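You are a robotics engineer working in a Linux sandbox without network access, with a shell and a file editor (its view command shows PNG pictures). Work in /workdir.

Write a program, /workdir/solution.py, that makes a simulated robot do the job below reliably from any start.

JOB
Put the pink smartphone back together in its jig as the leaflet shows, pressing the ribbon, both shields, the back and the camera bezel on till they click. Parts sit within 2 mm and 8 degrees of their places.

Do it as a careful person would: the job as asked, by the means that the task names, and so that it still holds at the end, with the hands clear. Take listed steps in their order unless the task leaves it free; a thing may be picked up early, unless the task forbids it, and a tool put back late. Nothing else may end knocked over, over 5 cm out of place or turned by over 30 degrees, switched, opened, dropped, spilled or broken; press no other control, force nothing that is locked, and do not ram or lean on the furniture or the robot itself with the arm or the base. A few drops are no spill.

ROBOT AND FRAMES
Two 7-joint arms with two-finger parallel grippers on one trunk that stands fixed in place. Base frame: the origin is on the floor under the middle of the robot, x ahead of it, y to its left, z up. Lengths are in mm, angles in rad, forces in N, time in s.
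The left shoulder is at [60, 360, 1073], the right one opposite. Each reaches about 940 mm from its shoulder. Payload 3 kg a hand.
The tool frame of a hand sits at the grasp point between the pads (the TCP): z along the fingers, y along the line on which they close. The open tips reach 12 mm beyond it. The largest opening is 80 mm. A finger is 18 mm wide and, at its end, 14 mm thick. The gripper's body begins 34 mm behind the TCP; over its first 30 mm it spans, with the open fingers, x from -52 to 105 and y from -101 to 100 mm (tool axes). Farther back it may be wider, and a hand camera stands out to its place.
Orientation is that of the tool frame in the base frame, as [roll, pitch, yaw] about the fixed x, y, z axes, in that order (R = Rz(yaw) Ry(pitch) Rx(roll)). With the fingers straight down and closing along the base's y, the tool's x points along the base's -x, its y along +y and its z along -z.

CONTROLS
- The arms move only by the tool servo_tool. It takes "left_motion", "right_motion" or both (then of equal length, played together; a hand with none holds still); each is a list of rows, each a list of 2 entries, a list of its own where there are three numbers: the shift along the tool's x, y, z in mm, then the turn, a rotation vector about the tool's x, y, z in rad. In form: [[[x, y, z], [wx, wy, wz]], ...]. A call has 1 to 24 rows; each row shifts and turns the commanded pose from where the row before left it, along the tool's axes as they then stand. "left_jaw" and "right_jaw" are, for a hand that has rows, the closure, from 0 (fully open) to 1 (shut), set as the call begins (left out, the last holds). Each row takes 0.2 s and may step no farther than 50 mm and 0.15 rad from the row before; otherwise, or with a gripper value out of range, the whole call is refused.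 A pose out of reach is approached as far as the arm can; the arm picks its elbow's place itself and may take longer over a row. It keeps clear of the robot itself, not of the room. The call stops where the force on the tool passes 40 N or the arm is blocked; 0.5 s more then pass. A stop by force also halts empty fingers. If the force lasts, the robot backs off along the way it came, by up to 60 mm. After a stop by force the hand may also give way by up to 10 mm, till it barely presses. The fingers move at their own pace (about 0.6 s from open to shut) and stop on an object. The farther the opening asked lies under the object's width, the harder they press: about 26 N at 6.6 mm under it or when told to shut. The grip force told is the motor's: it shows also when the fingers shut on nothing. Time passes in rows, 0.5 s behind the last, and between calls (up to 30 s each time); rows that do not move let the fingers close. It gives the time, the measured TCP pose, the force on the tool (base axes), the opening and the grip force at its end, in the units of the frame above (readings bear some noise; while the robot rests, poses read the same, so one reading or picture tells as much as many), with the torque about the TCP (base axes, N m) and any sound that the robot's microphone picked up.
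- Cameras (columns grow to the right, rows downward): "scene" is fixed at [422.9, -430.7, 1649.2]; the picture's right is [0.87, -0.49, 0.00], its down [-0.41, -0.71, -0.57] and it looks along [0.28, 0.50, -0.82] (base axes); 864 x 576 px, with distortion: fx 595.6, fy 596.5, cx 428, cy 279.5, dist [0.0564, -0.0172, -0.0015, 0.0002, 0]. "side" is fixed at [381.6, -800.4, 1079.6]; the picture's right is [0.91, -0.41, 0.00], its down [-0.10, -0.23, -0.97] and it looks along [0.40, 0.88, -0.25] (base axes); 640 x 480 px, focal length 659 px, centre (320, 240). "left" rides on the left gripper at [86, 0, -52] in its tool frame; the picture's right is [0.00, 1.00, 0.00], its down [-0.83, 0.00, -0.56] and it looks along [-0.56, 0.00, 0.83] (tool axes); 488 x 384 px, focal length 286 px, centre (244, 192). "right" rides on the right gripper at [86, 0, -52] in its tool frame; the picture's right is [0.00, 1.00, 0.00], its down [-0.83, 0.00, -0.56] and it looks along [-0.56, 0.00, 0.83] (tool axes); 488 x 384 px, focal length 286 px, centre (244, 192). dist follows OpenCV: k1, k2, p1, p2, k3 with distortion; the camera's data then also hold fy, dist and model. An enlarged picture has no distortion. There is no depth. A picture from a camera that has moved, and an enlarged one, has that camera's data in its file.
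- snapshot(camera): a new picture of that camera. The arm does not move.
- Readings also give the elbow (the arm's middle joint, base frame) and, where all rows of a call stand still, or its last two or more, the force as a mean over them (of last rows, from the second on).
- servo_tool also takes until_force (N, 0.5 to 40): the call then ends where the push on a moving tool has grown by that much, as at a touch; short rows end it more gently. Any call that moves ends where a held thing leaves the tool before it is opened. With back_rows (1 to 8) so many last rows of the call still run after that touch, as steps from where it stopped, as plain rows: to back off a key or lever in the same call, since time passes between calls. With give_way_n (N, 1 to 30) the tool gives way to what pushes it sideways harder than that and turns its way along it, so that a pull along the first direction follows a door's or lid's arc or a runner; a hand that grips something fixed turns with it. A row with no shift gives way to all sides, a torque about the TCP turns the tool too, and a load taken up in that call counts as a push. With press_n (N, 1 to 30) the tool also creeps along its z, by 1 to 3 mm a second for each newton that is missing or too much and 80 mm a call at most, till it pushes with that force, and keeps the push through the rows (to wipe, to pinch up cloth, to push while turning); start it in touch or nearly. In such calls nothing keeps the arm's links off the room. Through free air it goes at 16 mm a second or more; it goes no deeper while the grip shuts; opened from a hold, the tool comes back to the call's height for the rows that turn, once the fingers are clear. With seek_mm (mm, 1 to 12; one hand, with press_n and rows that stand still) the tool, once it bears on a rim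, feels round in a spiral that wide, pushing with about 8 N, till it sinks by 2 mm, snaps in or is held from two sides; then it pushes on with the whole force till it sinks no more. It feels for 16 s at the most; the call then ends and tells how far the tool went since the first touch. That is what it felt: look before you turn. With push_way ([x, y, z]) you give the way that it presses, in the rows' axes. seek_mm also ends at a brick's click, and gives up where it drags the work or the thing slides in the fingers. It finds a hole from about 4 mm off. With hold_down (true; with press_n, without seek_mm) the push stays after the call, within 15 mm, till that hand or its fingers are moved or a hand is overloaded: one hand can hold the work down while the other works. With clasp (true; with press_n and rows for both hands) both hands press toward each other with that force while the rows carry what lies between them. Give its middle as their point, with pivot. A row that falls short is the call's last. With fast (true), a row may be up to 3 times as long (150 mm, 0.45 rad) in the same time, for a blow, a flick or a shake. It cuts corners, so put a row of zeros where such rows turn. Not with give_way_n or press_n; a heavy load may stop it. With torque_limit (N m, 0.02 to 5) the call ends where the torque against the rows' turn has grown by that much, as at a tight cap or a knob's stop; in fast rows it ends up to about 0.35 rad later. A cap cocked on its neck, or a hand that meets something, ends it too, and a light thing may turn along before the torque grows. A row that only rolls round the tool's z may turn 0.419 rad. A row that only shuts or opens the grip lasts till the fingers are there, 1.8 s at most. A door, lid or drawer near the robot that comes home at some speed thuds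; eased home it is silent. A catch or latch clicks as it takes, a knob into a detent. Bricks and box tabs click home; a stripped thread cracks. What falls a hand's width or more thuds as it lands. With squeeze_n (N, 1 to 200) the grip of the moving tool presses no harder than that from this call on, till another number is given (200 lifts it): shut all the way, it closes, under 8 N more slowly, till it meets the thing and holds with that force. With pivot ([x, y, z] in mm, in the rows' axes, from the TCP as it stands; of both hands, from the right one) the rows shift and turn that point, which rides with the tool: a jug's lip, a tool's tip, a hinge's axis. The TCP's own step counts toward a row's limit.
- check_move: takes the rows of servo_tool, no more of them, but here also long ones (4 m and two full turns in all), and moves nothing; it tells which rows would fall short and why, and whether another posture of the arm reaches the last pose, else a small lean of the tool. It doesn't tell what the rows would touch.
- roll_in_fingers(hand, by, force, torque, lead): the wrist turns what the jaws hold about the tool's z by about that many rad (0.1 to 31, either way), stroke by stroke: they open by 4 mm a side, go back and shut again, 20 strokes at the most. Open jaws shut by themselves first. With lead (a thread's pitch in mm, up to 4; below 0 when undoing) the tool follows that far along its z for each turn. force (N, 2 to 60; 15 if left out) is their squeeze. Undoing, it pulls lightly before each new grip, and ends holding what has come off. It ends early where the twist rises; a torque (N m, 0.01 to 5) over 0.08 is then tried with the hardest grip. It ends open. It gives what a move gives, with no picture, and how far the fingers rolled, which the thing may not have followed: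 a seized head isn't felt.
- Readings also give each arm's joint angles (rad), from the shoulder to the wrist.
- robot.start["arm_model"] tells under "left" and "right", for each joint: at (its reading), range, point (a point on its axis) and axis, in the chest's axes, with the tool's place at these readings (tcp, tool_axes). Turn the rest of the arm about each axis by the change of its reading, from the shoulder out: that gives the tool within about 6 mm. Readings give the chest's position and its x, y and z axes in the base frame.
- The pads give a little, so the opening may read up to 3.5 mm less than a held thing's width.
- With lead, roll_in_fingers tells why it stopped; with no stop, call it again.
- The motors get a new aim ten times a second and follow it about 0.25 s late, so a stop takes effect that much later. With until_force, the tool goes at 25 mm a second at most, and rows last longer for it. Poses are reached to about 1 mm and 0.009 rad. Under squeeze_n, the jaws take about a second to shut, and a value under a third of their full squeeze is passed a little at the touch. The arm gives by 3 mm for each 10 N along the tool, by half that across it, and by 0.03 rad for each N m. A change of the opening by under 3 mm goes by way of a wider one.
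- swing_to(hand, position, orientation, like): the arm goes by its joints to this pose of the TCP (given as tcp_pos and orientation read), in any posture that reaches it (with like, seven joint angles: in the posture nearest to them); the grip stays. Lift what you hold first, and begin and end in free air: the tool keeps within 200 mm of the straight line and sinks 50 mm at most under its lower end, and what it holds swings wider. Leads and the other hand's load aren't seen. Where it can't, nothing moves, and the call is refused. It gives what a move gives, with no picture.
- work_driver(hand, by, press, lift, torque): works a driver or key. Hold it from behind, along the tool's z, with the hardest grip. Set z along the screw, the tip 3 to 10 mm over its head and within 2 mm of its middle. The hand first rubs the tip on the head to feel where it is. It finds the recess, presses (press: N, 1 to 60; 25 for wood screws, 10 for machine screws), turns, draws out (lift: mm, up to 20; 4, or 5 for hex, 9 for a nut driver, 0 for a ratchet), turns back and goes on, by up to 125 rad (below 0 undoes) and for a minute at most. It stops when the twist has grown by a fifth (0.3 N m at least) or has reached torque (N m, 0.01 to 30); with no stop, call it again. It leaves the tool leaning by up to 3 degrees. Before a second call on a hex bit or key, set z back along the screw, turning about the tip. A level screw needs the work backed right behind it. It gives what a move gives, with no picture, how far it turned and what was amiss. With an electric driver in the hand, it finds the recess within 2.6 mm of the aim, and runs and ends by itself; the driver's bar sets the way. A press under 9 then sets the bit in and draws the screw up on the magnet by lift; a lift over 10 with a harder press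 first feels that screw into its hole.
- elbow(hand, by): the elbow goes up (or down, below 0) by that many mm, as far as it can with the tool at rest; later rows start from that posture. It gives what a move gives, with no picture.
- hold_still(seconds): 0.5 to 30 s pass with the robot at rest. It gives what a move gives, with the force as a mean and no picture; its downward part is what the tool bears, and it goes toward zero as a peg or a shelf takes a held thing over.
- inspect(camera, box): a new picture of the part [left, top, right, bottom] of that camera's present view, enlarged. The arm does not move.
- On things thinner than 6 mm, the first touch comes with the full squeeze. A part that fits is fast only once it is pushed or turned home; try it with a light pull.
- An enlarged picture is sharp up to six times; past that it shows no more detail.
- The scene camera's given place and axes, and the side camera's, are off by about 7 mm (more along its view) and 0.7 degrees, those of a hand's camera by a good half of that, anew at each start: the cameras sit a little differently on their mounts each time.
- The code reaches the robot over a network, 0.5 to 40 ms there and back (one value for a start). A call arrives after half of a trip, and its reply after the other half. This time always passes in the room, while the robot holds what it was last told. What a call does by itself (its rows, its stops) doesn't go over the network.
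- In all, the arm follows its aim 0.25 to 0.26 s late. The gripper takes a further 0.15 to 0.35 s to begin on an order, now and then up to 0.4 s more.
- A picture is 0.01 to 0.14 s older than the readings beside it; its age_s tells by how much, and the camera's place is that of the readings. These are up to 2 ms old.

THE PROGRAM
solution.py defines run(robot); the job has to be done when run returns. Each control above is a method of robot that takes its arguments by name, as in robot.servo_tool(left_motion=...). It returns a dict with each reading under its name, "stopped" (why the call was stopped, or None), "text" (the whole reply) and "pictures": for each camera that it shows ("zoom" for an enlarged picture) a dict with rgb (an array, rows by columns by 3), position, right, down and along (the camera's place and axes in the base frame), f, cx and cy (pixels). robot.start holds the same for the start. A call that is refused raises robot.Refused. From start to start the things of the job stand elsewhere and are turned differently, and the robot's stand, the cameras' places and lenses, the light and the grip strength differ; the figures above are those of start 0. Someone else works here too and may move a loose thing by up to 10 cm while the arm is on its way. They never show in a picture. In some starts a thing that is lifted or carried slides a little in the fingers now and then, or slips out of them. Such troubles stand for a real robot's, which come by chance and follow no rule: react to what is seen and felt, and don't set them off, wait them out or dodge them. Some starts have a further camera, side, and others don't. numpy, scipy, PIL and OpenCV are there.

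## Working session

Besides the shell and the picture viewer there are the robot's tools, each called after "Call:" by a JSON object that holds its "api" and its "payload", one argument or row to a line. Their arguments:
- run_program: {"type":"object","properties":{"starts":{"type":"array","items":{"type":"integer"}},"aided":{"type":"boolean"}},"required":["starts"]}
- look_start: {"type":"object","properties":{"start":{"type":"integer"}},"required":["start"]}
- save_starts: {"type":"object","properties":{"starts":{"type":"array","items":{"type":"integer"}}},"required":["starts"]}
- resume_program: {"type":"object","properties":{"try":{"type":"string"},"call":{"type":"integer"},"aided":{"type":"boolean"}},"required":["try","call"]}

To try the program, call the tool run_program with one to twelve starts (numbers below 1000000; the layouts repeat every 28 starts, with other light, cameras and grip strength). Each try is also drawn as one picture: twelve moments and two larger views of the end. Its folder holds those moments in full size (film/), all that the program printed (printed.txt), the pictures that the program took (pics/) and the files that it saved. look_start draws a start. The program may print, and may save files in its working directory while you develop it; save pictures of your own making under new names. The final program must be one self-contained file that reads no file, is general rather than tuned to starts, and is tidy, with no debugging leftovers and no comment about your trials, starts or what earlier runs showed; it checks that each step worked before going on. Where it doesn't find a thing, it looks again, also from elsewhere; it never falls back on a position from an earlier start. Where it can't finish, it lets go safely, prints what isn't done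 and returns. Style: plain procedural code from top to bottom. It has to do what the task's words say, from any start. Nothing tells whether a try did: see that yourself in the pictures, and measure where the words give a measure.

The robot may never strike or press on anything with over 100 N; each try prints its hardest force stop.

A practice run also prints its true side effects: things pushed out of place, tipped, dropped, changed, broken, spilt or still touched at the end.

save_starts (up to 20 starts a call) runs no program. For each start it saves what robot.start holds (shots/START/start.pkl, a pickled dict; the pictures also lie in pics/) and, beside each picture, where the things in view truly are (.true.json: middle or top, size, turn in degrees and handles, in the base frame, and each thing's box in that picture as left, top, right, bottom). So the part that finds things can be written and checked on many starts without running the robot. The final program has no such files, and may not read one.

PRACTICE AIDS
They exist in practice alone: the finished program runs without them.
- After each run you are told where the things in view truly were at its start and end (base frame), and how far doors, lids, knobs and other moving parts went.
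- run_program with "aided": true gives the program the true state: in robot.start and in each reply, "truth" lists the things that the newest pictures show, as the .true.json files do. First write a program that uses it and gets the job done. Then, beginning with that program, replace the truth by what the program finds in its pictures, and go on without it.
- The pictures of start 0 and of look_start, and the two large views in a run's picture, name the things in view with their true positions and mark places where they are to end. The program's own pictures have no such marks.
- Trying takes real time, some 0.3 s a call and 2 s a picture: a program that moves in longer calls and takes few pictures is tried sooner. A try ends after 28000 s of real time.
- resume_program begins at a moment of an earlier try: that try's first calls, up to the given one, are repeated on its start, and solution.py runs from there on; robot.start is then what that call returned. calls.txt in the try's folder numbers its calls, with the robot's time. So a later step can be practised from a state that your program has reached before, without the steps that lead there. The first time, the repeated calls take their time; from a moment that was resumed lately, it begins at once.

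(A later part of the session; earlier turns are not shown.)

```bash
cd /workdir && ls && cat build.sh && cat f/1data.py && cat f/2move.py
```

```text
__pycache__
an1.py
an2.py
an3.py
an4.py
an5.py
an6.py
ba.py
ba2.py
ba3.py
build.sh
cal12.npy
cal12.py
cal12b.py
cal12n.npy
cal8.npy
f
final.py
lay.py
lay2.py
layouts.pkl
lib0.py
mont.py
o1.py
o2.py
off.py
pics
pm.py
pm2.py
runs
shots
solution.py
src
start0
t1.py
t2.py
t3.py
t4.py
t5.py
t6.py
t7.py
v
#!/bin/bash
cd /workdir; cat f/1data.py f/2move.py f/3see.py f/4job.py > final.py
if [ "$1" = final ]; then cp final.py solution.py; else cat final.py f/9dev.py $1 > solution.py; fi
python3 -m py_compile solution.py && wc -l final.py
import cv2
import numpy as np
from numpy.linalg import inv, norm
from scipy.optimize import least_squares
from scipy.spatial.transform import Rotation

# ---------------------------------------------------------------- the kit
# A thing's frame has its origin in the middle of its underside (the chassis: of its deck), x towards
# the phone's top and z up.
# Each part, in the leaflet's order: length, width, height, its place in the chassis' frame, the
# height of the fingertips over its underside, and in how many turns it looks the same.
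PARTS = {'logic board': (30, 40, 2.3, (37.5, -8, -2), -.4, 1),
         'gold camera': (10, 10, 5.2, (42, 21, -2), 1.3, 4),
         'silver camera': (12, 12, 5.2, (57, 21, -2), 1.3, 4),
         'earpiece': (7, 14, 3.2, (60.5, -1, -2), .6, 2),
         'black camera': (8, 8, 3.9, (60, -20, -2), .6, 4),
         'socket board': (16, 26, 2.3, (-56, 2, -2), -.4, 1),
         'loudspeaker': (17, 14, 3.7, (-55.5, -20.5, -2), .8, 2),
         'coin motor': (10, 10, 3.4, (-56, 23, -2), .6, 360),
         'battery': (62, 56, 3.6, (-12, 0, -2), .6, 1),
         'ribbon': (85, 10, .6, (-12.5, 0, 2.3), -1, 2),
         'lower shield': (20, 60, 3, (-56, 0, 0), .2, 1),
         'upper shield': (45, 44, 3, (43.4, -8, 0), .2, 1),
         'back': (138, 66, 5, (0, 0, 0), .5, 1),
         'bezel': (31, 17, 2.7, (49.9, 21.1, 3.8), .3, 2)}
CLICKING = ('ribbon', 'lower shield', 'upper shield', 'back', 'bezel')
TABLE, POSTS, DECK = 740, 13, 19  # the table's height; over it the boards' posts and the chassis' deck

# Outlines from above: x, y, length, width (0: a circle), z of the foot, z of the top, contrast,
# corner radius, colour. Contrast is 1 where the inside is darker, -1 where it is lighter, -2 where
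# it is less pink, 0 where it may be either, and None where the edge isn't used for measuring.
BLACK, DARK, STEEL, WHITE = (18, 18, 22), (50, 50, 55), (160, 160, 162), (215, 215, 215)
GOLD, COPPER, RED, PINK, TEAL = (190, 145, 45), (190, 112, 58), (175, 50, 45), (190, 45, 100), (50, 145, 145)
OUTLINES = {
    'chassis': [(0, 0, 138, 66, 0, 0, None, 9, PINK), (0, 0, 135.05, 63.05, 0, .8, -2, 9, (135, 138, 145))] + [
        (*place[:2], length + .6, (width + .6) * (turns < 360), 0, 0, 1, 1.2, (60, 62, 68))
        for length, width, _, place, _, turns in PARTS.values() if place[2] < 0] + [
        (37.5, -7.9, 16, 23.6, -2, -2, -1, 1.5, COPPER), (-11.95, 14.56, 47.6, 9.1, -2, -2, -1, 1.5, WHITE),
        (-11.95, -14.72, 47.6, 9.1, -2, -2, -1, 1.5, WHITE)],
    'logic board': [(0, 0, 30, 40, .3, 1.1, 0, 1.5, (40, 78, 145)), (-11.05, 8, 4.5, 9.5, 2.15, 2.15, -1, .6, WHITE),
                    (-11.05, 8, 1.5, 7.45, 2.3, 2.3, 1, .4, DARK), (5, -8, 15.7, 19.7, 2.15, 2.25, 0, 1, STEEL),
                    (7, 11, 11, 11, 1.55, 1.8, 0, 1, DARK), (-9.6, -10, 6.8, 11.7, 1.95, 1.95, 0, 1, COPPER)],
    'socket board': [(0, 0, 15.9, 25.9, .1, 1.05, 0, 1.2, (50, 135, 80)), (4.5, -2, 4.45, 9.45, 2.15, 2.15, -1, .6, WHITE),
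                     (4.5, -2, 1.5, 7.45, 2.3, 2.3, 1, .4, DARK), (-3, 8, 2.7, 3.7, 1.95, 1.95, 0, .7, GOLD),
                     (-4.5, -2, 7, 8.5, 2.3, 2.3, None, 1, STEEL)],
    'loudspeaker': [(0, 0, 16.8, 13.8, .45, 2.95, 1, 1.5, DARK), (0, 0, 12.95, 9.7, 3.7, 3.7, -1, 1, COPPER)],
    'silver camera': [(0, 0, 11.8, 11.8, .8, 3.7, 0, 1.2, STEEL), (0, 0, 9.47, 0, 4.4, 5.2, 1, 0, DARK),
                      (0, 0, 6.55, 0, 5.15, 5.15, 1, 0, BLACK)],
    'gold camera': [(0, 0, 9.8, 9.8, .8, 3.7, 0, 1.2, GOLD), (0, 0, 7.48, 0, 4.4, 5.2, 1, 0, DARK),
                    (0, 0, 5.16, 0, 5.15, 5.15, 1, 0, BLACK)],
    'black camera': [(0, 0, 7.8, 7.8, .2, 2.5, 1, 1.2, DARK), (0, 0, 3.83, 0, 3.87, 3.87, 1, 0, DARK)],
    'earpiece': [(0, 0, 6.8, 13.8, .4, 2.5, 0, 1.2, RED), (0, 0, 4.15, 10.5, 3.2, 3.2, 0, .8, (150, 140, 135))],
    'coin motor': [(0, 0, 9.8, 0, .2, 3.1, 0, 0, STEEL), (0, 0, 7.17, 0, 3.35, 3.35, 0, 0, (65, 105, 185))],
    'bezel': [(0, 0, 30, 16, 2.66, 2.66, 1, 4.6, BLACK), (7.3, 0, 9.1, 0, 2.72, 2.72, -1, 0, DARK),
              (-7.3, 0, 9.1, 0, 2.72, 2.72, -1, 0, DARK)],
    'battery': [(0, 0, 62, 56, 3.3, 3.4, 0, 2, (180, 180, 182)), (27.8, 0, 6.4, 56, 3.6, 3.6, None, 0, GOLD),
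                (-21.2, -11.55, 8.75, 23.05, 3.62, 3.62, -1, 1, STEEL)],
    'ribbon': [(0, 0, 85, 10, .6, .6, 0, 9, COPPER), (39, 0, 6.9, 9.9, -.4, -.4, 0, 1, STEEL),
               (-39, 0, 6.9, 9.9, -.4, -.4, 0, 1, STEEL)],
    'upper shield': [(0, 0, 44.9, 44, 2.85, 2.95, 0, 6.5, STEEL), (-7, 0, 22, 34, 3, 3, 1, 1, DARK),
                     (17.05, 7, 3, 12, 3, 3, 0, .6, RED)],
    'lower shield': [(0, 0, 20, 60, 2.7, 3, 0, 6, (40, 42, 46)), (0, -20.5, 12, 10, 3.3, 3.3, -1, 1, STEEL),
                     (-6, 7.7, 3.05, 32, 3.25, 3.25, -1, 1.4, GOLD), (0, 22.2, 10, 3, 3.25, 3.25, None, 0, GOLD)],
    'back': [(0, 0, 138, 66, 4.2, 5, 0, 11, PINK), (49.9, 21.1, 28.2, 14.2, 4.8, 4.8, 0, 3.5, (70, 95, 95))]}
# The hand camera's frame in the tool frame, as built.
MOUNT = np.array([[0, -.8271, -.562, 86.3], [1, 0, 0, 0], [0, -.562, .8271, -51.9], [0, 0, 0, 1]])
STILL = [[0, 0, 0], [0, 0, 0]]
SIDE = {'left': 1, 'right': -1}

# How far a fit may go from its guess: mm along x, y, z and rad about them.
LYING = (5, 5, .08, .001, .001, .2)
LOOSE = (5, 5, 3, .2, .2, .2)
STEADY = (.3, .3, .08, .001, .001, .003)

now = {}  # what is known of the robot and the job; run() fills it


# ---------------------------------------------------------------- frames
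def frame(shift=(0, 0, 0), turn=(0, 0, 0)):
    T = np.eye(4)
    T[:3, :3], T[:3, 3] = Rotation.from_rotvec(turn).as_matrix(), shift
    return T


def level(x, y, z, yaw=0.0):
    return frame((x, y, z), (0, 0, yaw))


def apart(A, B):
    """Shift and rotation vector that lead from frame A to frame B, in A's axes."""
    D = inv(A) @ B
    return np.r_[D[:3, 3], Rotation.from_matrix(D[:3, :3]).as_rotvec()]


def carry(T, points):
    return np.asarray(points, float) @ T[:3, :3].T + T[:3, 3]


def yaw_of(T):
    return np.arctan2(T[1, 0], T[0, 0])


def raised(T, height):
    return frame((0, 0, height)) @ T


def leaning(lean):
    """Tool frame with the fingers down, leaning along +x, and the camera on that side."""
    return frame(turn=(0, -lean, 0)) @ np.diag([1., -1, -1, 1])


def fingertips(lean):
    """The tool frame when the fingers' lowest edge is at the origin."""
    return leaning(lean) @ frame((9, 0, -12))


# ---------------------------------------------------------------- moving
def tool(hand):
    T, reading = np.eye(4), now['reading']
    T[:3, :3] = Rotation.from_euler('xyz', reading[hand + '_orientation']).as_matrix()
    T[:3, 3] = reading[hand + '_tcp_pos']
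    return T


def rows_between(A, B, step, turn=.12):
    d = apart(A, B)
    count = max(1, int(np.ceil(max(norm(d[:3]) / step, norm(d[3:]) / turn))))
    return [[Rotation.from_rotvec(-d[3:] * i / count).apply(d[:3] / count).tolist(), (d[3:] / count).tolist()]
            for i in range(count)]


def play(robot, hand, rows, opening=None, **options):
    """Play the rows and note any sound. Gives the reason if they were stopped."""
    if opening is not None:
        options[hand + '_jaw'] = float(np.clip(1 - opening / 80, 0, 1))
    for i in range(0, len(rows), 24):
        reply = now['reading'] = robot.servo_tool(**{hand + '_motion': rows[i:i + 24]}, **options)
        now['heard'] += str(reply.get('heard') or '')
        if reply['stopped']:
            return reply['stopped']


def move(robot, hand, *poses, step=35, **options):
    rows, at = [], tool(hand)
    for pose in poses:
        rows, at = rows + rows_between(at, pose, step), pose
    return play(robot, hand, rows + [STILL], **options)


def lift(robot, hand, height=25, **options):
    return move(robot, hand, raised(tool(hand), height), step=6, **options)


def overhead(T):
    """The tool frame, raised if need be to where the fingers clear all that is on the table."""
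    return raised(T, max(0, TABLE + DECK + 33 - T[2, 3]))


def travel(robot, hand, pose, **options):
    """Go to the pose over the top of things. Gives the reason if the hand didn't get there."""
    stopped = move(robot, hand, overhead(tool(hand)), overhead(pose), pose, **options)
    return stopped or ('out of reach' if norm(tool(hand)[:3, 3] - pose[:3, 3]) > 8 else None)


def reachable(robot, hand, *poses):
    rows = [rows_between(A, B, 1e4, 10)[0] for A, B in zip((tool(hand), *poses), poses)]
    return 'every row is in reach' in robot.check_move(**{hand + '_motion': rows})['text']


def settle(robot, hand, goal, held, reach, within):
    """Bring the frame held, fixed in the hand, to the goal, so that points out to reach (x, y) are within so many mm."""
    for attempt in range(25):
        e = apart(tool(hand) @ held, goal)
        miss = max(abs(e[:2]) + abs(e[5]) * np.array(reach[::-1]))
        if miss < within + .008 * attempt and abs(e[2]) < .6 and max(abs(e[3:])) < .012:
            return None
        e[:3] *= np.where(abs(e[:3]) > 1.2, .9, .6)
        e[3:] *= abs(e[3:]) > .0052
        pose = tool(hand) @ held @ frame(e[:3], e[3:]) @ inv(held)
        # The joints stick on small steps; a hop frees them.
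        hop = [raised(pose, 1.5)] if attempt % 2 and within < .5 else []
        stopped = move(robot, hand, *hop, pose, step=2)
        if stopped:
            return stopped


def downward(hand):
    return (-tool(hand)[2, :3]).tolist()


def park(robot, hand):
    """Put the hand high at its own side, wrist turned so that its camera is on the far side."""
    pose = level(480, 340 * SIDE[hand], 1000) @ leaning(.3)
    if tool(hand)[2, 3] < 880:
        move(robot, hand, overhead(tool(hand)), level(*tool(hand)[:2, 3] - (40, 0), 900) @ leaning(.3))
    now['reading'] = robot.swing_to(hand=hand, position=pose[:3, 3].tolist(), like=[0, -.3, 0, 2.6, 0, .5, -3.14],
                                    orientation=Rotation.from_matrix(pose[:3, :3]).as_euler('xyz').tolist())
```

```bash
cd /workdir && cat f/3see.py
```

```text
# ---------------------------------------------------------------- pictures
def look_from(robot, hand, point, yaw, lean, distance, **options):
    """Put the hand where its camera looks straight at the point."""
    eye = level(0, 0, 0, yaw) @ leaning(lean) @ now['camera'][hand]
    eye[:3, 3] = np.asarray(point) - distance * eye[:3, 2]
    return travel(robot, hand, eye @ inv(now['camera'][hand]), **options)


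def shoot(robot, hand, point, span):
    """A view: an enlarged picture of the hand's camera, about span mm high round the point."""
    d = carry(inv(tool(hand) @ now['camera'][hand]), point)
    half = np.clip(143 * span / d[2], 32, 192) * np.array([488 / 384, 1])
    middle = np.clip([244, 192] + 286 * d[:2] / d[2], half, [488, 384] - half)
    box = [int(round(v)) for v in (*(middle - half), *(middle + half))]
    picture = robot.inspect(camera=hand, box=box)['pictures']['zoom']
    # The camera's given place is a second reading of the hand: average the two, less their steady difference.
    axes = Rotation.from_matrix(np.array([picture[k] for k in ('right', 'down', 'along')]).T)
    pose, second = tool(hand), frame(picture['position'], axes.as_rotvec()) @ inv(MOUNT)
    gaps = now['gaps'][hand]
    gaps.append(np.r_[second[:3, 3] - pose[:3, 3], Rotation.from_matrix(second[:3, :3] @ pose[:3, :3].T).as_rotvec()])
    d = (gaps[-1] - np.mean(gaps[-30:], 0)) / 2
    pose[:3, :3], pose[:3, 3] = Rotation.from_rotvec(d[3:]).as_matrix() @ pose[:3, :3], pose[:3, 3] + d[:3]
    gap = now['reading'][hand + '_grip_width'] / 2 - .6
    fingers = [(pose @ frame(turn=(0, 0, side)), low, high) for side in (0, np.pi) for low, high in
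               (((-9.6, gap, -9), (9.6, gap + 16, 12.3)), ((-13, gap, -60), (13, gap + 26, -8)))]
    return {'image': cv2.GaussianBlur(picture['rgb'].astype('f4'), (0, 0), .9), 'tool': pose, 'screens': fingers,
            'eye': pose @ now['camera'][hand], 'f': picture['f'], 'c': np.array([picture['cx'], picture['cy']]) - .5}


def project(view, points):
    d = (points - view['eye'][:3, 3]) @ view['eye'][:3, :3]
    return view['c'] + view['f'] * d[..., :2] / np.maximum(d[..., 2:], 1)


def on_plane(view, pixels, z):
    pixels = np.asarray(pixels, float)
    rays = np.concatenate([(pixels - view['c']) / view['f'], np.ones_like(pixels[..., :1])], -1) @ view['eye'][:3, :3].T
    return view['eye'][:3, 3] + rays * (z - view['eye'][2, 3]) / np.minimum(rays[..., 2:], -.3)


def behind(view, boxes):
    """The view with more screens: boxes (frame, low corner, high corner) that hide what is behind them."""
    return dict(view, screens=view['screens'] + list(boxes))


def screened(view, points):
    hidden = np.zeros(len(points), bool)
    for T, low, high in view['screens']:
        eye = carry(inv(T), view['eye'][:3, 3])
        a, b = ((np.array(corner) - eye) / (carry(inv(T), points) - eye + 1e-9) for corner in (low, high))
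        enter, leave = np.minimum(a, b).max(1), np.maximum(a, b).min(1)
        hidden |= (enter < leave) & (enter < 1) & (leave > 0)
    return hidden


# ---------------------------------------------------------------- finding things by their colours
def tones(image):
    r, g, b = np.log(image + 30).transpose(2, 0, 1)
    return np.dstack([(r + g + b) / 3, 1.5 * (r - g), (r + g) / 2 - b]).astype('f4')


def painted(outlines, scale, ground):
    """The thing as seen from above, at scale pixels a mm, on the ground's colour."""
    length, width = outlines[0][2:4]
    counts = [round((side + 6) * scale) for side in (length, width or length)]
    x, y = np.meshgrid(*[(np.arange(4 * n) - 2 * n + .5) / 4 / scale for n in counts])
    image = np.full((*x.shape, 3), ground, 'f4')
    for u, v, length, width, _, _, _, corner, colour in outlines:
        corner = min(corner / 2, length / 4, width / 4) if width else length / 2
        dx, dy = abs(x - u) - length / 2 + corner, abs(y - v) - (width or length) / 2 + corner
        image[np.hypot(np.maximum(dx, 0), np.maximum(dy, 0)) <= corner + 1e-6] = colour
    return cv2.GaussianBlur(tones(cv2.resize(image, counts, interpolation=cv2.INTER_AREA)), (0, 0), .7)


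def likeness(image, pattern):
    """The pattern's correlation with the image at each offset; faint likenesses count for less."""
    pattern = pattern - pattern.mean((0, 1))
    power, (rows, columns) = (pattern ** 2).sum(), pattern.shape[:2]
    product = sum(cv2.matchTemplate(a, b, cv2.TM_CCORR) for a, b in zip(cv2.split(image), cv2.split(pattern)))
    mean, square = (cv2.blur(a, (columns, rows), anchor=(0, 0))[:len(product), :product.shape[1]] for a in (image, image ** 2))
    spread = np.maximum((square - mean ** 2) @ np.ones(3, 'f4'), 1e-4) * rows * columns
    return product / np.sqrt(spread * power) * np.clip(product / power / .6, 0, 1)


def spot(view, outlines, z, turns, fine=1.0, mat=None):
    """The best few (score, level pose) for a thing with its origin at height z, best first."""
    size, top = max(outlines[0][2:4]), outlines[0][5]
    scale = fine * 4.5 / size ** .45
    rows, columns = view['image'].shape[:2]
    ground = np.median(view['image'][::4, ::4], (0, 1))
    pattern = painted(outlines, scale, mat or ground)
    image = cv2.GaussianBlur(view['image'], (0, 0), .5 * view['f'] / (view['eye'][2, 3] - z) / scale)
    grid = np.dstack(np.meshgrid(np.arange(2, columns, 4), np.arange(2, rows, 4)))
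    hidden = screened(view, on_plane(view, grid, z + top).reshape(-1, 3)).reshape(grid.shape[:2])
    image[cv2.resize(hidden.astype('u1'), (columns, rows), interpolation=cv2.INTER_NEAREST) > 0] = ground
    image, plain = tones(image), tones(ground[None, None])[0, 0].tolist()
    corners = on_plane(view, [(0, 0), (columns, 0), (0, rows), (columns, rows)], z + top)
    found, count, sides = [], int(np.ceil(np.pi * size * scale / 2 / turns)), np.array(pattern.shape[1::-1])
    for yaw in np.arange(count) * 2 * np.pi / turns / count:
        T = level(0, 0, z + top, yaw)
        reach = carry(inv(T), corners)[:, :2]
        T = T @ frame((*reach.min(0), 0))
        square = np.array([(0, 0), (1, 0), (0, 1), (1, 1)]) * np.maximum((np.ptp(reach, axis=0) * scale).astype(int), sides)
        pixels = project(view, carry(T, np.c_[square / scale, np.zeros(4)]))
        warp = cv2.getPerspectiveTransform(pixels.astype('f4'), square.astype('f4'))
        scores = likeness(cv2.warpPerspective(image, warp, square[3].tolist(), borderValue=plain), pattern)
        for _ in range(3):
            _, score, _, where = cv2.minMaxLoc(scores)
            found.append((score, T @ frame((*(where + (sides - 1) / 2) / scale, -top))))
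            cv2.circle(scores, where, int(size * scale / 2) + 2, 0, -1)
    return distinct(found, size / 2)


def distinct(found, distance):
    kept = []
    for score, T in sorted(found, key=lambda pair: -pair[0]):
        if score > .3 and all(norm(T[:2, 3] - other[:2, 3]) > distance for _, other in kept):
            kept.append((score, T))
    return kept[:5]


# ---------------------------------------------------------------- measuring things by their edges
def contour(view, outlines, T):
    """Points along the outlines as the view sees them: own coordinates, pixels, normals, contrast."""
    found = []
    for x, y, length, width, foot, top, contrast, corner, _ in outlines:
        if contrast is None:
            continue
        if width == 0:
            for a in np.arange(36) * np.pi / 18:
                found.append((x + length / 2 * np.cos(a), y + length / 2 * np.sin(a), foot, top, np.cos(a), np.sin(a), contrast))
            continue
        for nx, ny, side in ((1, 0, width), (-1, 0, width), (0, 1, length), (0, -1, length)):
            run = side - 2 * corner
            for t in np.linspace(-run / 2, run / 2, int(2.5 * np.sqrt(run)) + 1) if run > 0 else ():
                found.append((x + nx * length / 2 + t * ny, y + ny * width / 2 + t * nx, foot, top, nx, ny, contrast))
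    found = np.array(found)
    facing = ((carry(inv(T), view['eye'][:3, 3])[:2] - found[:, :2]) * found[:, 4:6]).sum(1) > 0
    points = np.c_[found[:, :2], np.where(facing, found[:, 2], found[:, 3])]
    pixels = project(view, carry(T, points))
    along = project(view, carry(T, points + .1 * np.c_[-found[:, 5], found[:, 4], 0 * facing])) - pixels
    normals = along[:, ::-1] * [-1, 1] / (norm(along, axis=1, keepdims=True) + 1e-9)
    seen = ((pixels > 6) & (pixels < np.array(view['image'].shape[1::-1]) - 7)).all(1) & ~screened(view, carry(T, points))
    return points[seen], pixels[seen], normals[seen], found[seen, 6]


def steps(change, contrast):
    """How much a change of colour, from inside to outside, is of the kind that the contrast names."""
    lighter, greener = change.sum(-1) / np.sqrt(3), (change[..., 1] - change[..., 0]) / np.sqrt(2)
    return np.where(contrast == 0, norm(change, axis=-1), np.sign(contrast) * np.where(abs(contrast) == 1, lighter, greener))


def edges(view, pixels, normals, contrast, reach):
    """The strongest edge across each contour point: its offset in pixels and its strength."""
    s = np.arange(-reach - 1.5, reach + 1.6, .5)
    line, across = pixels[:, None] + s[:, None] * normals[:, None], (normals[:, ::-1] * [1, -1])[:, None]
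    profile = sum(cv2.remap(view['image'], (line + k * across).astype('f4'), None, cv2.INTER_LINEAR,
                            borderMode=cv2.BORDER_REPLICATE) for k in range(-2, 3)) / 5
    g = steps(profile[:, 4:] - profile[:, :-4], contrast[:, None]) / 2
    a, b, c = g[:, :-2], g[:, 1:-1], g[:, 2:]
    peaks = np.where((b >= a) & (b >= c), b, 0)
    i, k = np.arange(len(g)), np.argmax(peaks * (1 - .5 * (s[3:-3] / reach) ** 2), 1)
    fine = .25 * (a - c)[i, k] / np.minimum((a - 2 * b + c)[i, k], -1e-6)
    return s[3:-3][k] + np.clip(fine, -.5, .5), peaks[i, k]


def search(view, outlines, T, shift, turn):
    """The pose within shift mm and turn rad of T, at its height, at which the outlines best lie on edges."""
    scale = view['f'] / norm(view['eye'][:3, 3] - T[:3, 3])
    gy, gx = np.gradient(cv2.GaussianBlur(view['image'], (0, 0), 1.3)[::2, ::2], axis=(0, 1))
    reach, maps = int(shift * scale / 2) + 1, {}
    for k in range(16):
        c, s = np.cos(k * np.pi / 8), np.sin(k * np.pi / 8)
        sideways = norm(gy * c - gx * s, axis=2)
        for contrast in {abs(outline[6] or 0) for outline in outlines}:
            strength = np.maximum(steps(gx * c + gy * s, np.array(contrast)) - sideways, 0)
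            maps[contrast, k] = np.pad(strength / (strength + 12), reach + 1).astype('f4')
    count = int(np.ceil(turn * min(np.hypot(*outlines[0][2:4]) / 2 * scale, 250) / 3))
    best = (0, T)
    for angle in np.linspace(-turn, turn, 2 * count + 1):
        turned = T @ level(0, 0, 0, angle)
        _, pixels, normals, contrast = contour(view, outlines, turned)
        normals = normals * np.where(contrast < 0, -1, 1)[:, None]
        ways = np.round(np.arctan2(normals[:, 1], normals[:, 0]) * 8 / np.pi).astype(int) % 16
        total = np.zeros((2 * reach + 1, 2 * reach + 1), 'f4')
        for (u, v), k, c in zip(np.round(pixels / 2).astype(int) + 1, ways, contrast):
            total += maps[abs(c), k][v:v + 2 * reach + 1, u:u + 2 * reach + 1]
        _, score, _, where = cv2.minMaxLoc(total / max(len(pixels), 12))
        if score > best[0]:
            ends = on_plane(view, [pixels.mean(0), pixels.mean(0) + 2 * (np.array(where) - reach)], T[2, 3])
            best = (score, frame(ends[1] - ends[0]) @ turned)
    return best[1]


def refine(views, outlines, T, spread, reaches=(6, 4, 2.5, 2)):
    """Fit the pose to the edges in the views, kept near T by spread. Also gives the share of edges that fit."""
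    spread, d, share = np.array(spread, float), np.zeros(6), 0.0
    for reach in reaches:
        found = []
        for view in views:
            points, pixels, normals, contrast = contour(view, outlines, T @ frame(d[:3], d[3:]))
            if len(points) >= 12:
                slopes = [((project(view, carry(T @ frame(e[:3], e[3:]), points)) - pixels) * normals).sum(1) * 1e4
                          for e in d + np.eye(6) / 1e4]
                found.append(np.array([*edges(view, pixels, normals, contrast, reach), *slopes]))
        if not found:
            return T, 0.0
        found = np.hstack(found)
        offset, strength, J, change = found[0], found[1], found[2:].T, np.zeros(6)
        for _ in range(6):
            w = np.clip((strength - 1.5) / 6, 0, 1) / (1 + ((offset - J @ change) / (reach / 4)) ** 2) / 1.5 ** 2
            change = np.linalg.solve(J.T @ (J * w[:, None]) + np.diag(spread ** -2), J.T @ (w * offset) - d / spread ** 2)
        d, share = d + change, np.mean((abs(offset - J @ change) < 1.2) & (strength > 3))
    return T @ frame(d[:3], d[3:]), share


def crossing(views, poses):
    """The first pose, moved to where the views' lines of sight to their poses meet."""
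    rays = [T[:3, 3] - view['eye'][:3, 3] for view, T in zip(views, poses)]
    across = [np.eye(3) - np.outer(ray, ray) / (ray @ ray) for ray in rays]
    shift = np.linalg.solve(sum(across) + 1e-3 * np.eye(3), sum(A @ (T - poses[0])[:3, 3] for A, T in zip(across, poses)))
    return frame(shift) @ poses[0]


def measure(views, outlines, guess, shift, turn):
    """A thing's whole pose from two views, and the share of its edges that fit."""
    poses = [search(view, outlines, guess, shift, turn) for view in views]
    fits = [refine(views, outlines, T, LOOSE, (8, 6, 4, 2.5, 2)) for T in (guess, poses[0], crossing(views, poses))]
    return max(fits, key=lambda fit: fit[1])
```

```bash
cd /workdir && cat f/4job.py
```

```text
# ---------------------------------------------------------------- the phone and its jig
def place(name):
    return now['phone'] @ frame(PARTS[name][3])


def body(name, T):
    length, width, height = PARTS[name][:3]
    return T, (-length / 2 - .1, -width / 2 - .1, 0), (length / 2 + .1, width / 2 + .1, height - .3)


def bodies(*but):
    return [body(name, place(name)) for name in now['fitted'] if name not in but]


def sight_phone(view, hand, shift=0, boxes=()):
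    """Measure the phone anew, within shift mm of where it was. Tells whether the view shows it there."""
    outlines, view = OUTLINES['back' if 'back' in now['fitted'] else 'chassis'], behind(view, [*boxes, *bodies('back')])
    T = level(*now['phone'][:2, 3], now['deck'][hand], yaw_of(now['phone']))
    if shift:
        T, share = refine([view], outlines, search(view, outlines, T, shift, shift / 100), LYING)
    else:
        T, share = refine([view], outlines, T, STEADY, (4, 3, 2, 2))
    if share > .55:
        now['phone'] = T
    return share > .55


def spot_phone(robot, hand):
    """Find the phone roughly, from high up."""
    outlines = OUTLINES['chassis'] + [(x + PARTS[name][3][0], y + PARTS[name][3][1], *rest)
                                      for name in now['fitted'] for x, y, *rest in OUTLINES[name]]
    x, y = now['phone'][:2, 3]
    for dx, dy, lean in ((-40, 0, .6), (0, 130, .4), (0, -130, .4), (-120, 0, .6)):
        point = (x + dx, y + dy, TABLE + DECK)
        look_from(robot, hand, point, 0, lean, 360, opening=80)
        found = spot(shoot(robot, hand, point, 500), outlines, TABLE + DECK, 1)
        if found and found[0][0] > .42:
            now['phone'] = found[0][1]
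            return
    raise RuntimeError('the phone is not to be seen')


def find_phone(robot, hand):
    """Measure the phone from close by, where it was or wherever it now is."""
    for lean in (.4, .4, .2):
        look_from(robot, hand, now['phone'][:3, 3], 0, lean, 200, opening=80)
        if sight_phone(shoot(robot, hand, now['phone'][:3, 3], 170), hand, 12):
            return
        spot_phone(robot, hand)
    raise RuntimeError('the phone cannot be measured')


def calibrate(robot, hand):
    """Find how the hand's camera really sits, and the chassis, from several views of the empty chassis."""
    outlines, free = OUTLINES['chassis'], (20, 20, 20, .03, .03, .1)
    for attempt in range(3):
        tools, seen = [], []
        for yaw, lean in ((0, .75), (.7, .2), (0, .1), (-.7, .3), (-1.3, .2), (-.4, .55)):
            look_from(robot, hand, now['phone'][:3, 3], yaw * SIDE[hand], lean, 160, opening=80)
            view = shoot(robot, hand, now['phone'][:3, 3], 135)
            T, _ = refine([view], outlines, search(view, outlines, now['phone'], 22, .08), free, (12, 10, 8, 6))
            T, share = refine([view], outlines, T, free, (4, 3, 2, 2))
            if share > .6:
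                tools.append(view['tool'])
                seen.append(inv(view['eye']) @ T)

        def misfit(x):
            camera, chassis = MOUNT @ frame(x[:3], x[3:6]), level(*x[6:])
            return np.concatenate([apart(chassis, A @ camera @ B) / [.13, .13, .1, .0012, .0012, .0008]
                                   for A, B in zip(tools, seen)] + [x[:6] / [5, 5, 5, .008, .008, .008]])

        if len(seen) >= 5:
            best = least_squares(misfit, np.r_[np.zeros(6), now['phone'][:3, 3], yaw_of(now['phone'])],
                                 x_scale='jac', loss='soft_l1', f_scale=2)
            if np.sqrt(np.mean(best.fun ** 2)) < 2.5:
                now['camera'][hand] = MOUNT @ frame(best.x[:3], best.x[3:6])
                now['phone'], now['deck'][hand] = level(*best.x[6:]), best.x[8]
                return
        spot_phone(robot, hand)
    raise RuntimeError(f'the {hand} camera cannot be calibrated')


def pull_jig(robot, hand):
    """Draw the jig, by the chassis in it, to where both hands can work on all of it."""
    hold = level(-15, 0, 9) @ leaning(.35)
    for attempt in range(4):
        distance = min(130 - now['pulled'], now['phone'][0, 3] - 635)
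        if distance < 20:
            return
        travel(robot, hand, raised(now['phone'] @ hold, 25), opening=80)
        if sight_phone(shoot(robot, hand, now['phone'][:3, 3], 110), hand, 6):
            before = now['phone'][0, 3]
            if not move(robot, hand, now['phone'] @ hold, step=5, until_force=5):
                play(robot, hand, [STILL] * 7, opening=0, squeeze_n=16)
                if holds(hand, 66):
                    # Bearing down keeps the chassis from riding up over the jig's stops.
                    play(robot, hand, [STILL] * 4, press_n=6, push_way=downward(hand))
                    move(robot, hand, frame((-distance, 0, 0)) @ tool(hand), step=7, press_n=6, push_way=downward(hand))
                    now['phone'] = level(*(tool(hand) @ inv(hold))[:3, 3], yaw_of(now['phone']))
                    now['pulled'] += before - now['phone'][0, 3]
            let_go(robot, hand, 80)
        find_phone(robot, hand)
    raise RuntimeError('the jig cannot be drawn within reach')


def push_jig_back(robot, hand):
    """Push the jig, slowly and by its near end, as far as it was drawn."""
    for attempt in range(4):
        if now['pulled'] < 15:
            return
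        find_phone(robot, hand)
        before, gap = now['phone'][0, 3], 6
        start = level(*carry(now['phone'], (-88 - 9 - gap, 0, 0))[:2], TABLE + 17, yaw_of(now['phone'])) @ leaning(0)
        travel(robot, hand, raised(start, 40), opening=50)
        if not move(robot, hand, start, step=5, until_force=4):
            for _ in range(4):
                if not move(robot, hand, frame((now['pulled'] + gap, 0, 0)) @ start, step=.6, until_force=15):
                    break
            now['phone'] = frame((tool(hand)[0, 3] - start[0, 3] - gap, 0, 0)) @ now['phone']
            move(robot, hand, frame((-8, 0, 0)) @ tool(hand), step=4)
        lift(robot, hand, 45)
        find_phone(robot, hand)
        now['pulled'] -= now['phone'][0, 3] - before
    if now['pulled'] > 15:
        raise RuntimeError('the jig is not back in its place')


# ---------------------------------------------------------------- finding and taking a part
def posts(hand):
    return now['deck'][hand] - DECK + POSTS


def survey(robot, hand, x, y, tiled):
    """Views from high over the point: one wide, or four closer ones for small parts."""
    look_from(robot, hand, (x - 45, y, posts(hand)), 0, .6, 370, opening=0)
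    tiles = [(x + dx, y + dy, posts(hand)) for dx in (-72, 72) for dy in (-92, 92)]
    return [shoot(robot, hand, tile, 195) for tile in tiles] if tiled else [shoot(robot, hand, (x, y, posts(hand)), 550)]


def sightings(views, hand, name, mat=None):
    """Where the part may be in these views, likeliest first; never where another part has been fitted."""
    found = [pair for view in views for pair in spot(view, OUTLINES[name], posts(hand), PARTS[name][5], mat=mat)]
    return [T for _, T in distinct([(score, T) for score, T in found if not is_fitted(T, name)], max(PARTS[name][:2]) / 2)[:3]]


def is_fitted(T, name):
    """Whether what was taken for this part, at T, is another part of its layer that is already in the phone."""
    return any(norm(T[:2, 3] - place(other)[:2, 3]) < 5 and PARTS[other][3][2] == PARTS[name][3][2] for other in now['fitted'])


def find(robot, hand, name, guesses, yaw, misses):
    """Look for the part: where it is expected, then round there, then over the hand's side of the table."""
    small, side = hand == 'left', SIDE[hand]
    x, y = guesses[0][:2, 3] if guesses else (750, 200 * side)
    for station in ((x, y), (750, 275 * side), (x + 40, y - 80 * side), (670, 100 * side), None):
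        for guess in guesses:
            found = examine(robot, hand, name, guess, yaw, misses)
            if found:
                return found
        if station:
            views = survey(robot, hand, *station, small)
            guesses = sightings(views, hand, name) if small else sightings(views, hand, name, TEAL)[:2] + sightings(views, hand, name)[:2]
    raise RuntimeError(f'the {name} is not to be found')


def examine(robot, hand, name, guess, yaw, misses):
    """Look closely at what may be the part, then from over the grip. Gives (pose, grip, width gripped) or None."""
    outlines, size, turns = OUTLINES[name], max(PARTS[name][:2]), PARTS[name][5]
    point = (*guess[:2, 3], posts(hand))
    look_from(robot, hand, point, 0, .45, 125 + .6 * size, opening=min(80, PARTS[name][1] + 14))
    above = shoot(robot, hand, point, 1.2 * size + 45)
    T, share = recognise(above, hand, name)
    if share < .6:
        return None
    # Of the turns in which the part looks the same, take the one nearest to the expected yaw.
    T = T @ level(0, 0, 0, round((yaw - yaw_of(T)) * turns / 2 / np.pi) * 2 * np.pi / turns)
    T, grip, across = choose_grip(robot, hand, name, T, misses)
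    margin = 14 if abs(T[2, 3] - posts(hand)) < 2 else 8
    if travel(robot, hand, raised(T @ grip, max(22, posts(hand) + 22 - T[2, 3])), opening=min(80, across + margin)):
        return None
    close = shoot(robot, hand, T[:3, 3], size + 22)
    T, share = measure([close, above], outlines, T, 4, .03)
    if np.arccos(min(1, T[2, 2])) * size < 1.5:
        z = posts(hand) if abs(T[2, 3] - posts(hand)) < 1.2 else T[2, 3]
        T, share = refine([close], outlines, level(*T[:2, 3], z, yaw_of(T)), LYING)
    return (T, grip, across) if share > .55 else None


def recognise(view, hand, name):
    """The part's pose in a close view from above, at whatever height it lies, and the share of its edges that fit."""
    outlines, size, eye = OUTLINES[name], max(PARTS[name][:2]), view['eye'][:3, 3]
    turn, best = .8 if PARTS[name][5] == 4 else .15, (None, 0)
    for score, T in spot(view, outlines, posts(hand), PARTS[name][5], fine=1.5)[:2]:
        if is_fitted(T, name):
            continue
        for z in posts(hand) + np.array([0, -6, 6, -12]):
            guess = frame((T[:3, 3] - eye) * (z - T[2, 3]) / (T[2, 3] - eye[2])) @ T
            fit = refine([view], outlines, search(view, outlines, guess, 2 + size / 30, turn), (5, 5, 1.5, .02, .02, .2))
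            if fit[1] > best[1] + .05:
                best = fit
            if best[1] > .8:
                return best
    return best


def headroom(pose, across, margin, boxes):
    """How far the tool must rise from the pose for its fingers, opened margin mm a side, to clear the boxes."""
    tips = carry(pose, [(x, side * (across / 2 + y), 12) for x in range(-9, 10) for y in range(15 + margin) for side in (1, -1)])
    need = -np.inf
    for T, low, high in boxes:
        own = carry(inv(T), tips)
        over = ((own[:, :2] > np.array(low[:2]) - 1) & (own[:, :2] < np.array(high[:2]) + 1)).all(1)
        need = np.max(high[2] + .3 - own[over, 2], initial=need)
    return need


def phone_boxes():
    return [(now['phone'], (-69, -33, -9), (69, 33, .5)), *bodies()]


def choose_grip(robot, hand, name, T, misses):
    """The part's pose, a tool frame in it that has room and reach, and the width gripped. Each miss skips a choice."""
    length, width, _, _, depth, turns = PARTS[name]
    # Where the other parts stand or stood there are posts, and so there are where this one has fallen off its own.
    stands = [body(other, seen[0]) for other, seen in now['seen'].items()
              if seen and (other != name or abs(T[2, 3] - posts(hand)) > 2)]
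    choices = []
    for turn in np.array([0, -.5, .5, 1]) * np.pi:
        same = round(turn * turns / 2 / np.pi) * 2 * np.pi / turns
        pose, across = T @ level(0, 0, 0, same), length if abs(turn - same) > 1 else width
        grips = [level(0, 0, 0, turn - same) @ frame((-2.5, 0, depth)) @ fingertips(lean) for lean in (.25, .45)]
        if across < 70 and abs(turn - same) < 2 and abs(yaw_of(pose @ grips[0])) < 2.3:
            need = headroom(pose @ grips[0], across, 5, stands + phone_boxes())
            choices.append((max(0, need) // 1.5, pose, grips, across))
    choices.sort(key=lambda choice: choice[0])
    for k in range(len(choices)):
        _, pose, grips, across = choices[(k + misses) % len(choices)]
        for grip in grips:
            if reachable(robot, hand, raised(pose @ grip, 25), pose @ grip, raised(place(name) @ grip, 25), place(name) @ grip):
                return pose, grip, across
    raise RuntimeError(f'the {name} lies out of reach')


def holds(hand, across):
    reading = now['reading']
    return reading[hand + '_grasp_force'] > 2.5 and -2.3 < reading[hand + '_grip_width'] - across < 1.5


def let_go(robot, hand, opening):
    play(robot, hand, [STILL] * 4, opening=opening)
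    lift(robot, hand)


def in_jaws(held, spread):
    """A spread given along and across the jaws, in the held part's own axes."""
    return np.array(spread)[[1, 0, 2, 4, 3, 5]] if abs(held[1, 0]) > .7 else spread


def grasp(robot, hand, name, T, grip, across):
    """Take the part up. Gives its frame in the tool frame, or None."""
    pose = T @ grip
    if not move(robot, hand, raised(pose, 2), step=5, until_force=3):
        if abs(T[2, 3] - posts(hand)) < .5:
            settle(robot, hand, pose, np.eye(4), (0, 0), .6)
        else:
            move(robot, hand, raised(pose, -.6), step=1, until_force=2)
    if tool(hand)[2, 3] - pose[2, 3] > OUTLINES[name][0][5] - PARTS[name][4] + .5:
        lift(robot, hand)
        return None
    play(robot, hand, [STILL] * 7, opening=across - 2.5, squeeze_n=10)
    if holds(hand, across):
        # The jaws have squared the part and drawn it to their middle.
        view = shoot(robot, hand, T[:3, 3], max(PARTS[name][:2]) + 12)
        held = inv(grip)
        held[[0, 2], 3] = (inv(view['tool']) @ T)[[0, 2], 3]
        T = search(view, OUTLINES[name], view['tool'] @ held, 1.5, 0)
        T, share = refine([view], OUTLINES[name], T, in_jaws(held, (1, .15, .08, .002, .01, .002)))
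        if share > .5:
            lift(robot, hand, 22)
            return inv(view['tool']) @ T
    let_go(robot, hand, min(80, across + 10))
    return None


# ---------------------------------------------------------------- putting a part in
def clearance(name, held, across):
    """How far over its place to let the part go, so that neither it nor the opening fingers touch the phone."""
    return max(headroom(place(name) @ inv(held), across, 3, phone_boxes()), 1.5 if name in CLICKING else 2) + .85


def sight_held(view, name, held):
    """The part's frame in the tool frame, in case it has slid in the fingers."""
    outlines, T = OUTLINES[name], view['tool'] @ held
    firm, share = refine([view], outlines, T, in_jaws(held, (.3, .15, .05, .002, .01, .002)))
    moved = norm(firm[:3, 3] - T[:3, 3]) > .3
    if moved or share < .7:
        fits = [refine([view], outlines, guess, in_jaws(held, (.7, .15, 1.5, .005, .1, .003)), (10, 6, 4, 2.5, 2))
                for guess in (T, raised(T, -1.5), search(view, outlines, T, 5, 0))]
        slid, slid_share = max(fits, key=lambda fit: fit[1])
        if slid_share > max(.55, share + (-.02 if moved else .15)):
            return inv(view['tool']) @ slid
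    return held


def deliver(robot, hand, name, held, across):
    """Carry the part over its place, line it up and let it go. Tells whether it got there."""
    length, width = PARTS[name][:2]
    origin, other = tool(hand), 'right' if hand == 'left' else 'left'
    for attempt in range(3):
        beside = frame((0, SIDE[hand] * (width / 2 + 25), 24)) @ place(name) @ inv(held)
        if not holds(hand, across) or travel(robot, hand, beside) or not holds(hand, across):
            return False
        view = shoot(robot, hand, carry(now['phone'], (.6 * PARTS[name][3][0], 0, 0)), 60 + length / 2 + width / 2)
        if sight_phone(view, hand, 6, [body(name, view['tool'] @ held)]):
            break
        travel(robot, hand, overhead(origin))
        find_phone(robot, other)
        park(robot, other)
    else:
        return False
    within = .25 if length < 42 else .3
    high = raised(place(name) @ inv(held), clearance(name, held, across) + 4)
    if move(robot, hand, raised(high, 12), high, step=10):
        return False
    for attempt in range(6):
        if not holds(hand, across):
            return False
        view = shoot(robot, hand, (tool(hand) @ held)[:3, 3], max(25, length, .8 * width) + 30)
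        held = sight_held(view, name, held)
        sight_phone(view, hand, 0, [body(name, view['tool'] @ held)])
        goal = raised(place(name), clearance(name, held, across))
        e = apart(goal, view['tool'] @ held)
        if attempt and max(abs(e[:2])) < within + .04 * attempt and abs(e[2]) < 1 or attempt == 5:
            break
        if settle(robot, hand, goal, held, (length / 2, width / 2), within):
            return False
    let_go(robot, hand, min(80, across + 4))
    return True


def put_down(robot, hand, pose, across):
    """Set what the hand holds down gently where the hand took it from."""
    travel(robot, hand, raised(pose, 22))
    move(robot, hand, raised(pose, -3), step=2, until_force=2.5)
    let_go(robot, hand, min(80, across + 8))


def inspect_place(robot, hand, name):
    """How the part lies, as shift and turn from its place, by two views; None if it isn't there."""
    length, width, _, (_, _, depth) = PARTS[name][:4]
    size, views = max(length, width), []
    for lean in (.15, .6):
        look_from(robot, hand, place(name)[:3, 3], 0, lean, 125 + .6 * size, opening=60)
        view = shoot(robot, hand, place(name)[:3, 3], max(length, .8 * width) + 35)
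        mask = [body(name, place(name))]
        if not (name == 'back' or sight_phone(view, hand, 0, mask) or sight_phone(view, hand, 4, mask)):
            find_phone(robot, hand)
            return None
        views.append((view, now['phone']))
    # Tie both views to the phone, and leave out what the pocket's rim hides.
    x, y = length / 2 + .3, width / 2 + .3
    rim = [(place(name) @ frame(turn=(0, 0, k * np.pi / 2)), ((x, y)[k % 2], -99, -1), (99, 99, 1.9))
           for k in range(4) if depth < 0]
    views = [dict(view, eye=now['phone'] @ inv(phone) @ view['eye'], screens=view['screens'] + rim + bodies(name, 'back'))
             for view, phone in views]
    T, share = measure(views[::-1], OUTLINES[name], place(name), 4, .2)
    e = apart(place(name), T)
    e[5] *= PARTS[name][5] < 360
    return e if share > .5 else None


def nudge(robot, hand, name, e):
    """Slide a part that lies a little off its place there, under the edge of the shut fingers."""
    T, goal = place(name) @ frame(e[:3], e[3:]), place(name)
    top = level(*carry(T, (0, 0, PARTS[name][2])), yaw_of(T))
    pose = top @ fingertips(.25)
    travel(robot, hand, raised(pose, 15), opening=0)
    move(robot, hand, raised(pose, 3), step=3)
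    settle(robot, hand, raised(pose, 3), np.eye(4), (0, 0), .6)
    if move(robot, hand, raised(pose, -3), step=1, until_force=2):
        way = goal[:2, 3] - T[:2, 3]
        slide = level(*(T[:2, 3] + way * (1 + .7 / max(norm(way), .5))), 0, -e[5]) @ level(*-T[:2, 3], 0)
        rows = rows_between(tool(hand), slide @ tool(hand), .5, .02)
        play(robot, hand, rows + [STILL], press_n=2, push_way=downward(hand))
    lift(robot, hand)


def press(robot, hand, name, force):
    """Press on the part's middle with the flat of the shut fingers. Tells whether it clicked and stayed."""
    pose = place(name) @ frame((0, 0, PARTS[name][2] + 12)) @ leaning(0)
    travel(robot, hand, raised(pose, 15), opening=0)
    move(robot, hand, raised(pose, 3.5), step=3)
    play(robot, hand, [STILL] * 10, press_n=force)
    lift(robot, hand)
    return now['heard'].rfind('snap') > now['heard'].rfind('pop')


def seat(robot, hand, name):
    """See that the part sits in its place, and click it home if it is to click. Tells whether it does."""
    length, width = PARTS[name][:2]
    forces, clicked = [10, 18, 28], name not in CLICKING
    for attempt in range(8):
        e = inspect_place(robot, hand, name)
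        if e is None or norm(e[:2]) > 4.5:
            return False
        proud = e[2] + abs(e[3]) * width / 2 + abs(e[4]) * length / 2
        off = norm(e[:2]) + abs(e[5]) * max(length, width) / 4
        if (clicked or not forces) and e[2] < .65 and proud < 1.7 and off < 1.5:
            return True
        if name in CLICKING and off < 1.3 and forces:
            clicked = press(robot, hand, name, forces.pop(0))
        elif attempt < 3 or name in CLICKING:
            nudge(robot, hand, name, e)
        else:
            break
    return False


def fit(robot, hand, name):
    """Fetch the part and put it in; fetch it again from wherever it ends up if that fails."""
    guesses, yaw, misses = now['seen'][name], now['yaw'][hand], 0
    for attempt in range(9):
        T, grip, across = find(robot, hand, name, guesses, yaw, misses)
        if attempt == 0 and abs(T[2, 3] - posts(hand)) < .5:
            now['seen'] = {other: [S for S in seen if norm(S[:2, 3] - T[:2, 3]) > 12] for other, seen in now['seen'].items()}
            now['seen'][name], now['yaw'][hand] = [T], yaw_of(T)
        held, now['heard'] = grasp(robot, hand, name, T, grip, across), ''
        misses = misses + (attempt > 0) if held is None else 0
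        if held is not None:
            if deliver(robot, hand, name, held, across):
                T = place(name)
            elif holds(hand, across):
                put_down(robot, hand, T @ inv(held), across)
            else:
                T = tool(hand) @ held
                lift(robot, hand, opening=min(80, across + 4))
        if norm(T[:2, 3] - place(name)[:2, 3]) < 5 and seat(robot, hand, name):
            now['fitted'].append(name)
            return
        guesses, yaw = [T], yaw_of(T)
    raise RuntimeError(f'the {name} will not go into its place')


# ---------------------------------------------------------------- the job
def use(robot, hand):
    """Work with this hand from now on, with the other out of its way."""
    if now['hand'] not in (hand, None):
        park(robot, now['hand'])
    now['hand'] = hand
    return hand


def nearer():
    return 'left' if now['phone'][1, 3] > 0 else 'right'


def assemble(robot):
    park(robot, 'right')
    park(robot, 'left')
    spot_phone(robot, use(robot, 'left'))
    first = use(robot, nearer())
    calibrate(robot, first)
    pull_jig(robot, first)
    calibrate(robot, use(robot, 'right' if first == 'left' else 'left'))
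    # The small parts lie on the left, the large ones on the right.
    hands = {name: 'left' if max(PARTS[name][:2]) < 42 else 'right' for name in PARTS}
    for name in PARTS:
        hand = use(robot, hands[name])
        if name not in now['seen']:
            small = hand == 'left'
            views = survey(robot, hand, 750, 290 if small else -230, small)
            now['seen'].update({other: sightings(views, hand, other, None if small else TEAL)
                                for other in PARTS if hands[other] == hand})
        fit(robot, hand, name)


def run(robot):
    now.update(reading=robot.start, heard='', hand=None, phone=level(780, 30, TABLE + DECK), pulled=0.0,
               camera=dict.fromkeys(SIDE, MOUNT), deck=dict.fromkeys(SIDE, TABLE + DECK),
               gaps={hand: [] for hand in SIDE}, yaw=dict.fromkeys(SIDE, 0), seen={}, fitted=[])
    for step in (lambda: assemble(robot), lambda: push_jig_back(robot, use(robot, nearer())), lambda: use(robot, None)):
        try:
            step()
        except (RuntimeError, robot.Refused) as trouble:
            print('Stopped:', trouble)
    missing = [name for name in PARTS if name not in now['fitted']]
    print('Not fitted: ' + ', '.join(missing) if missing else 'The phone is together.')
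```

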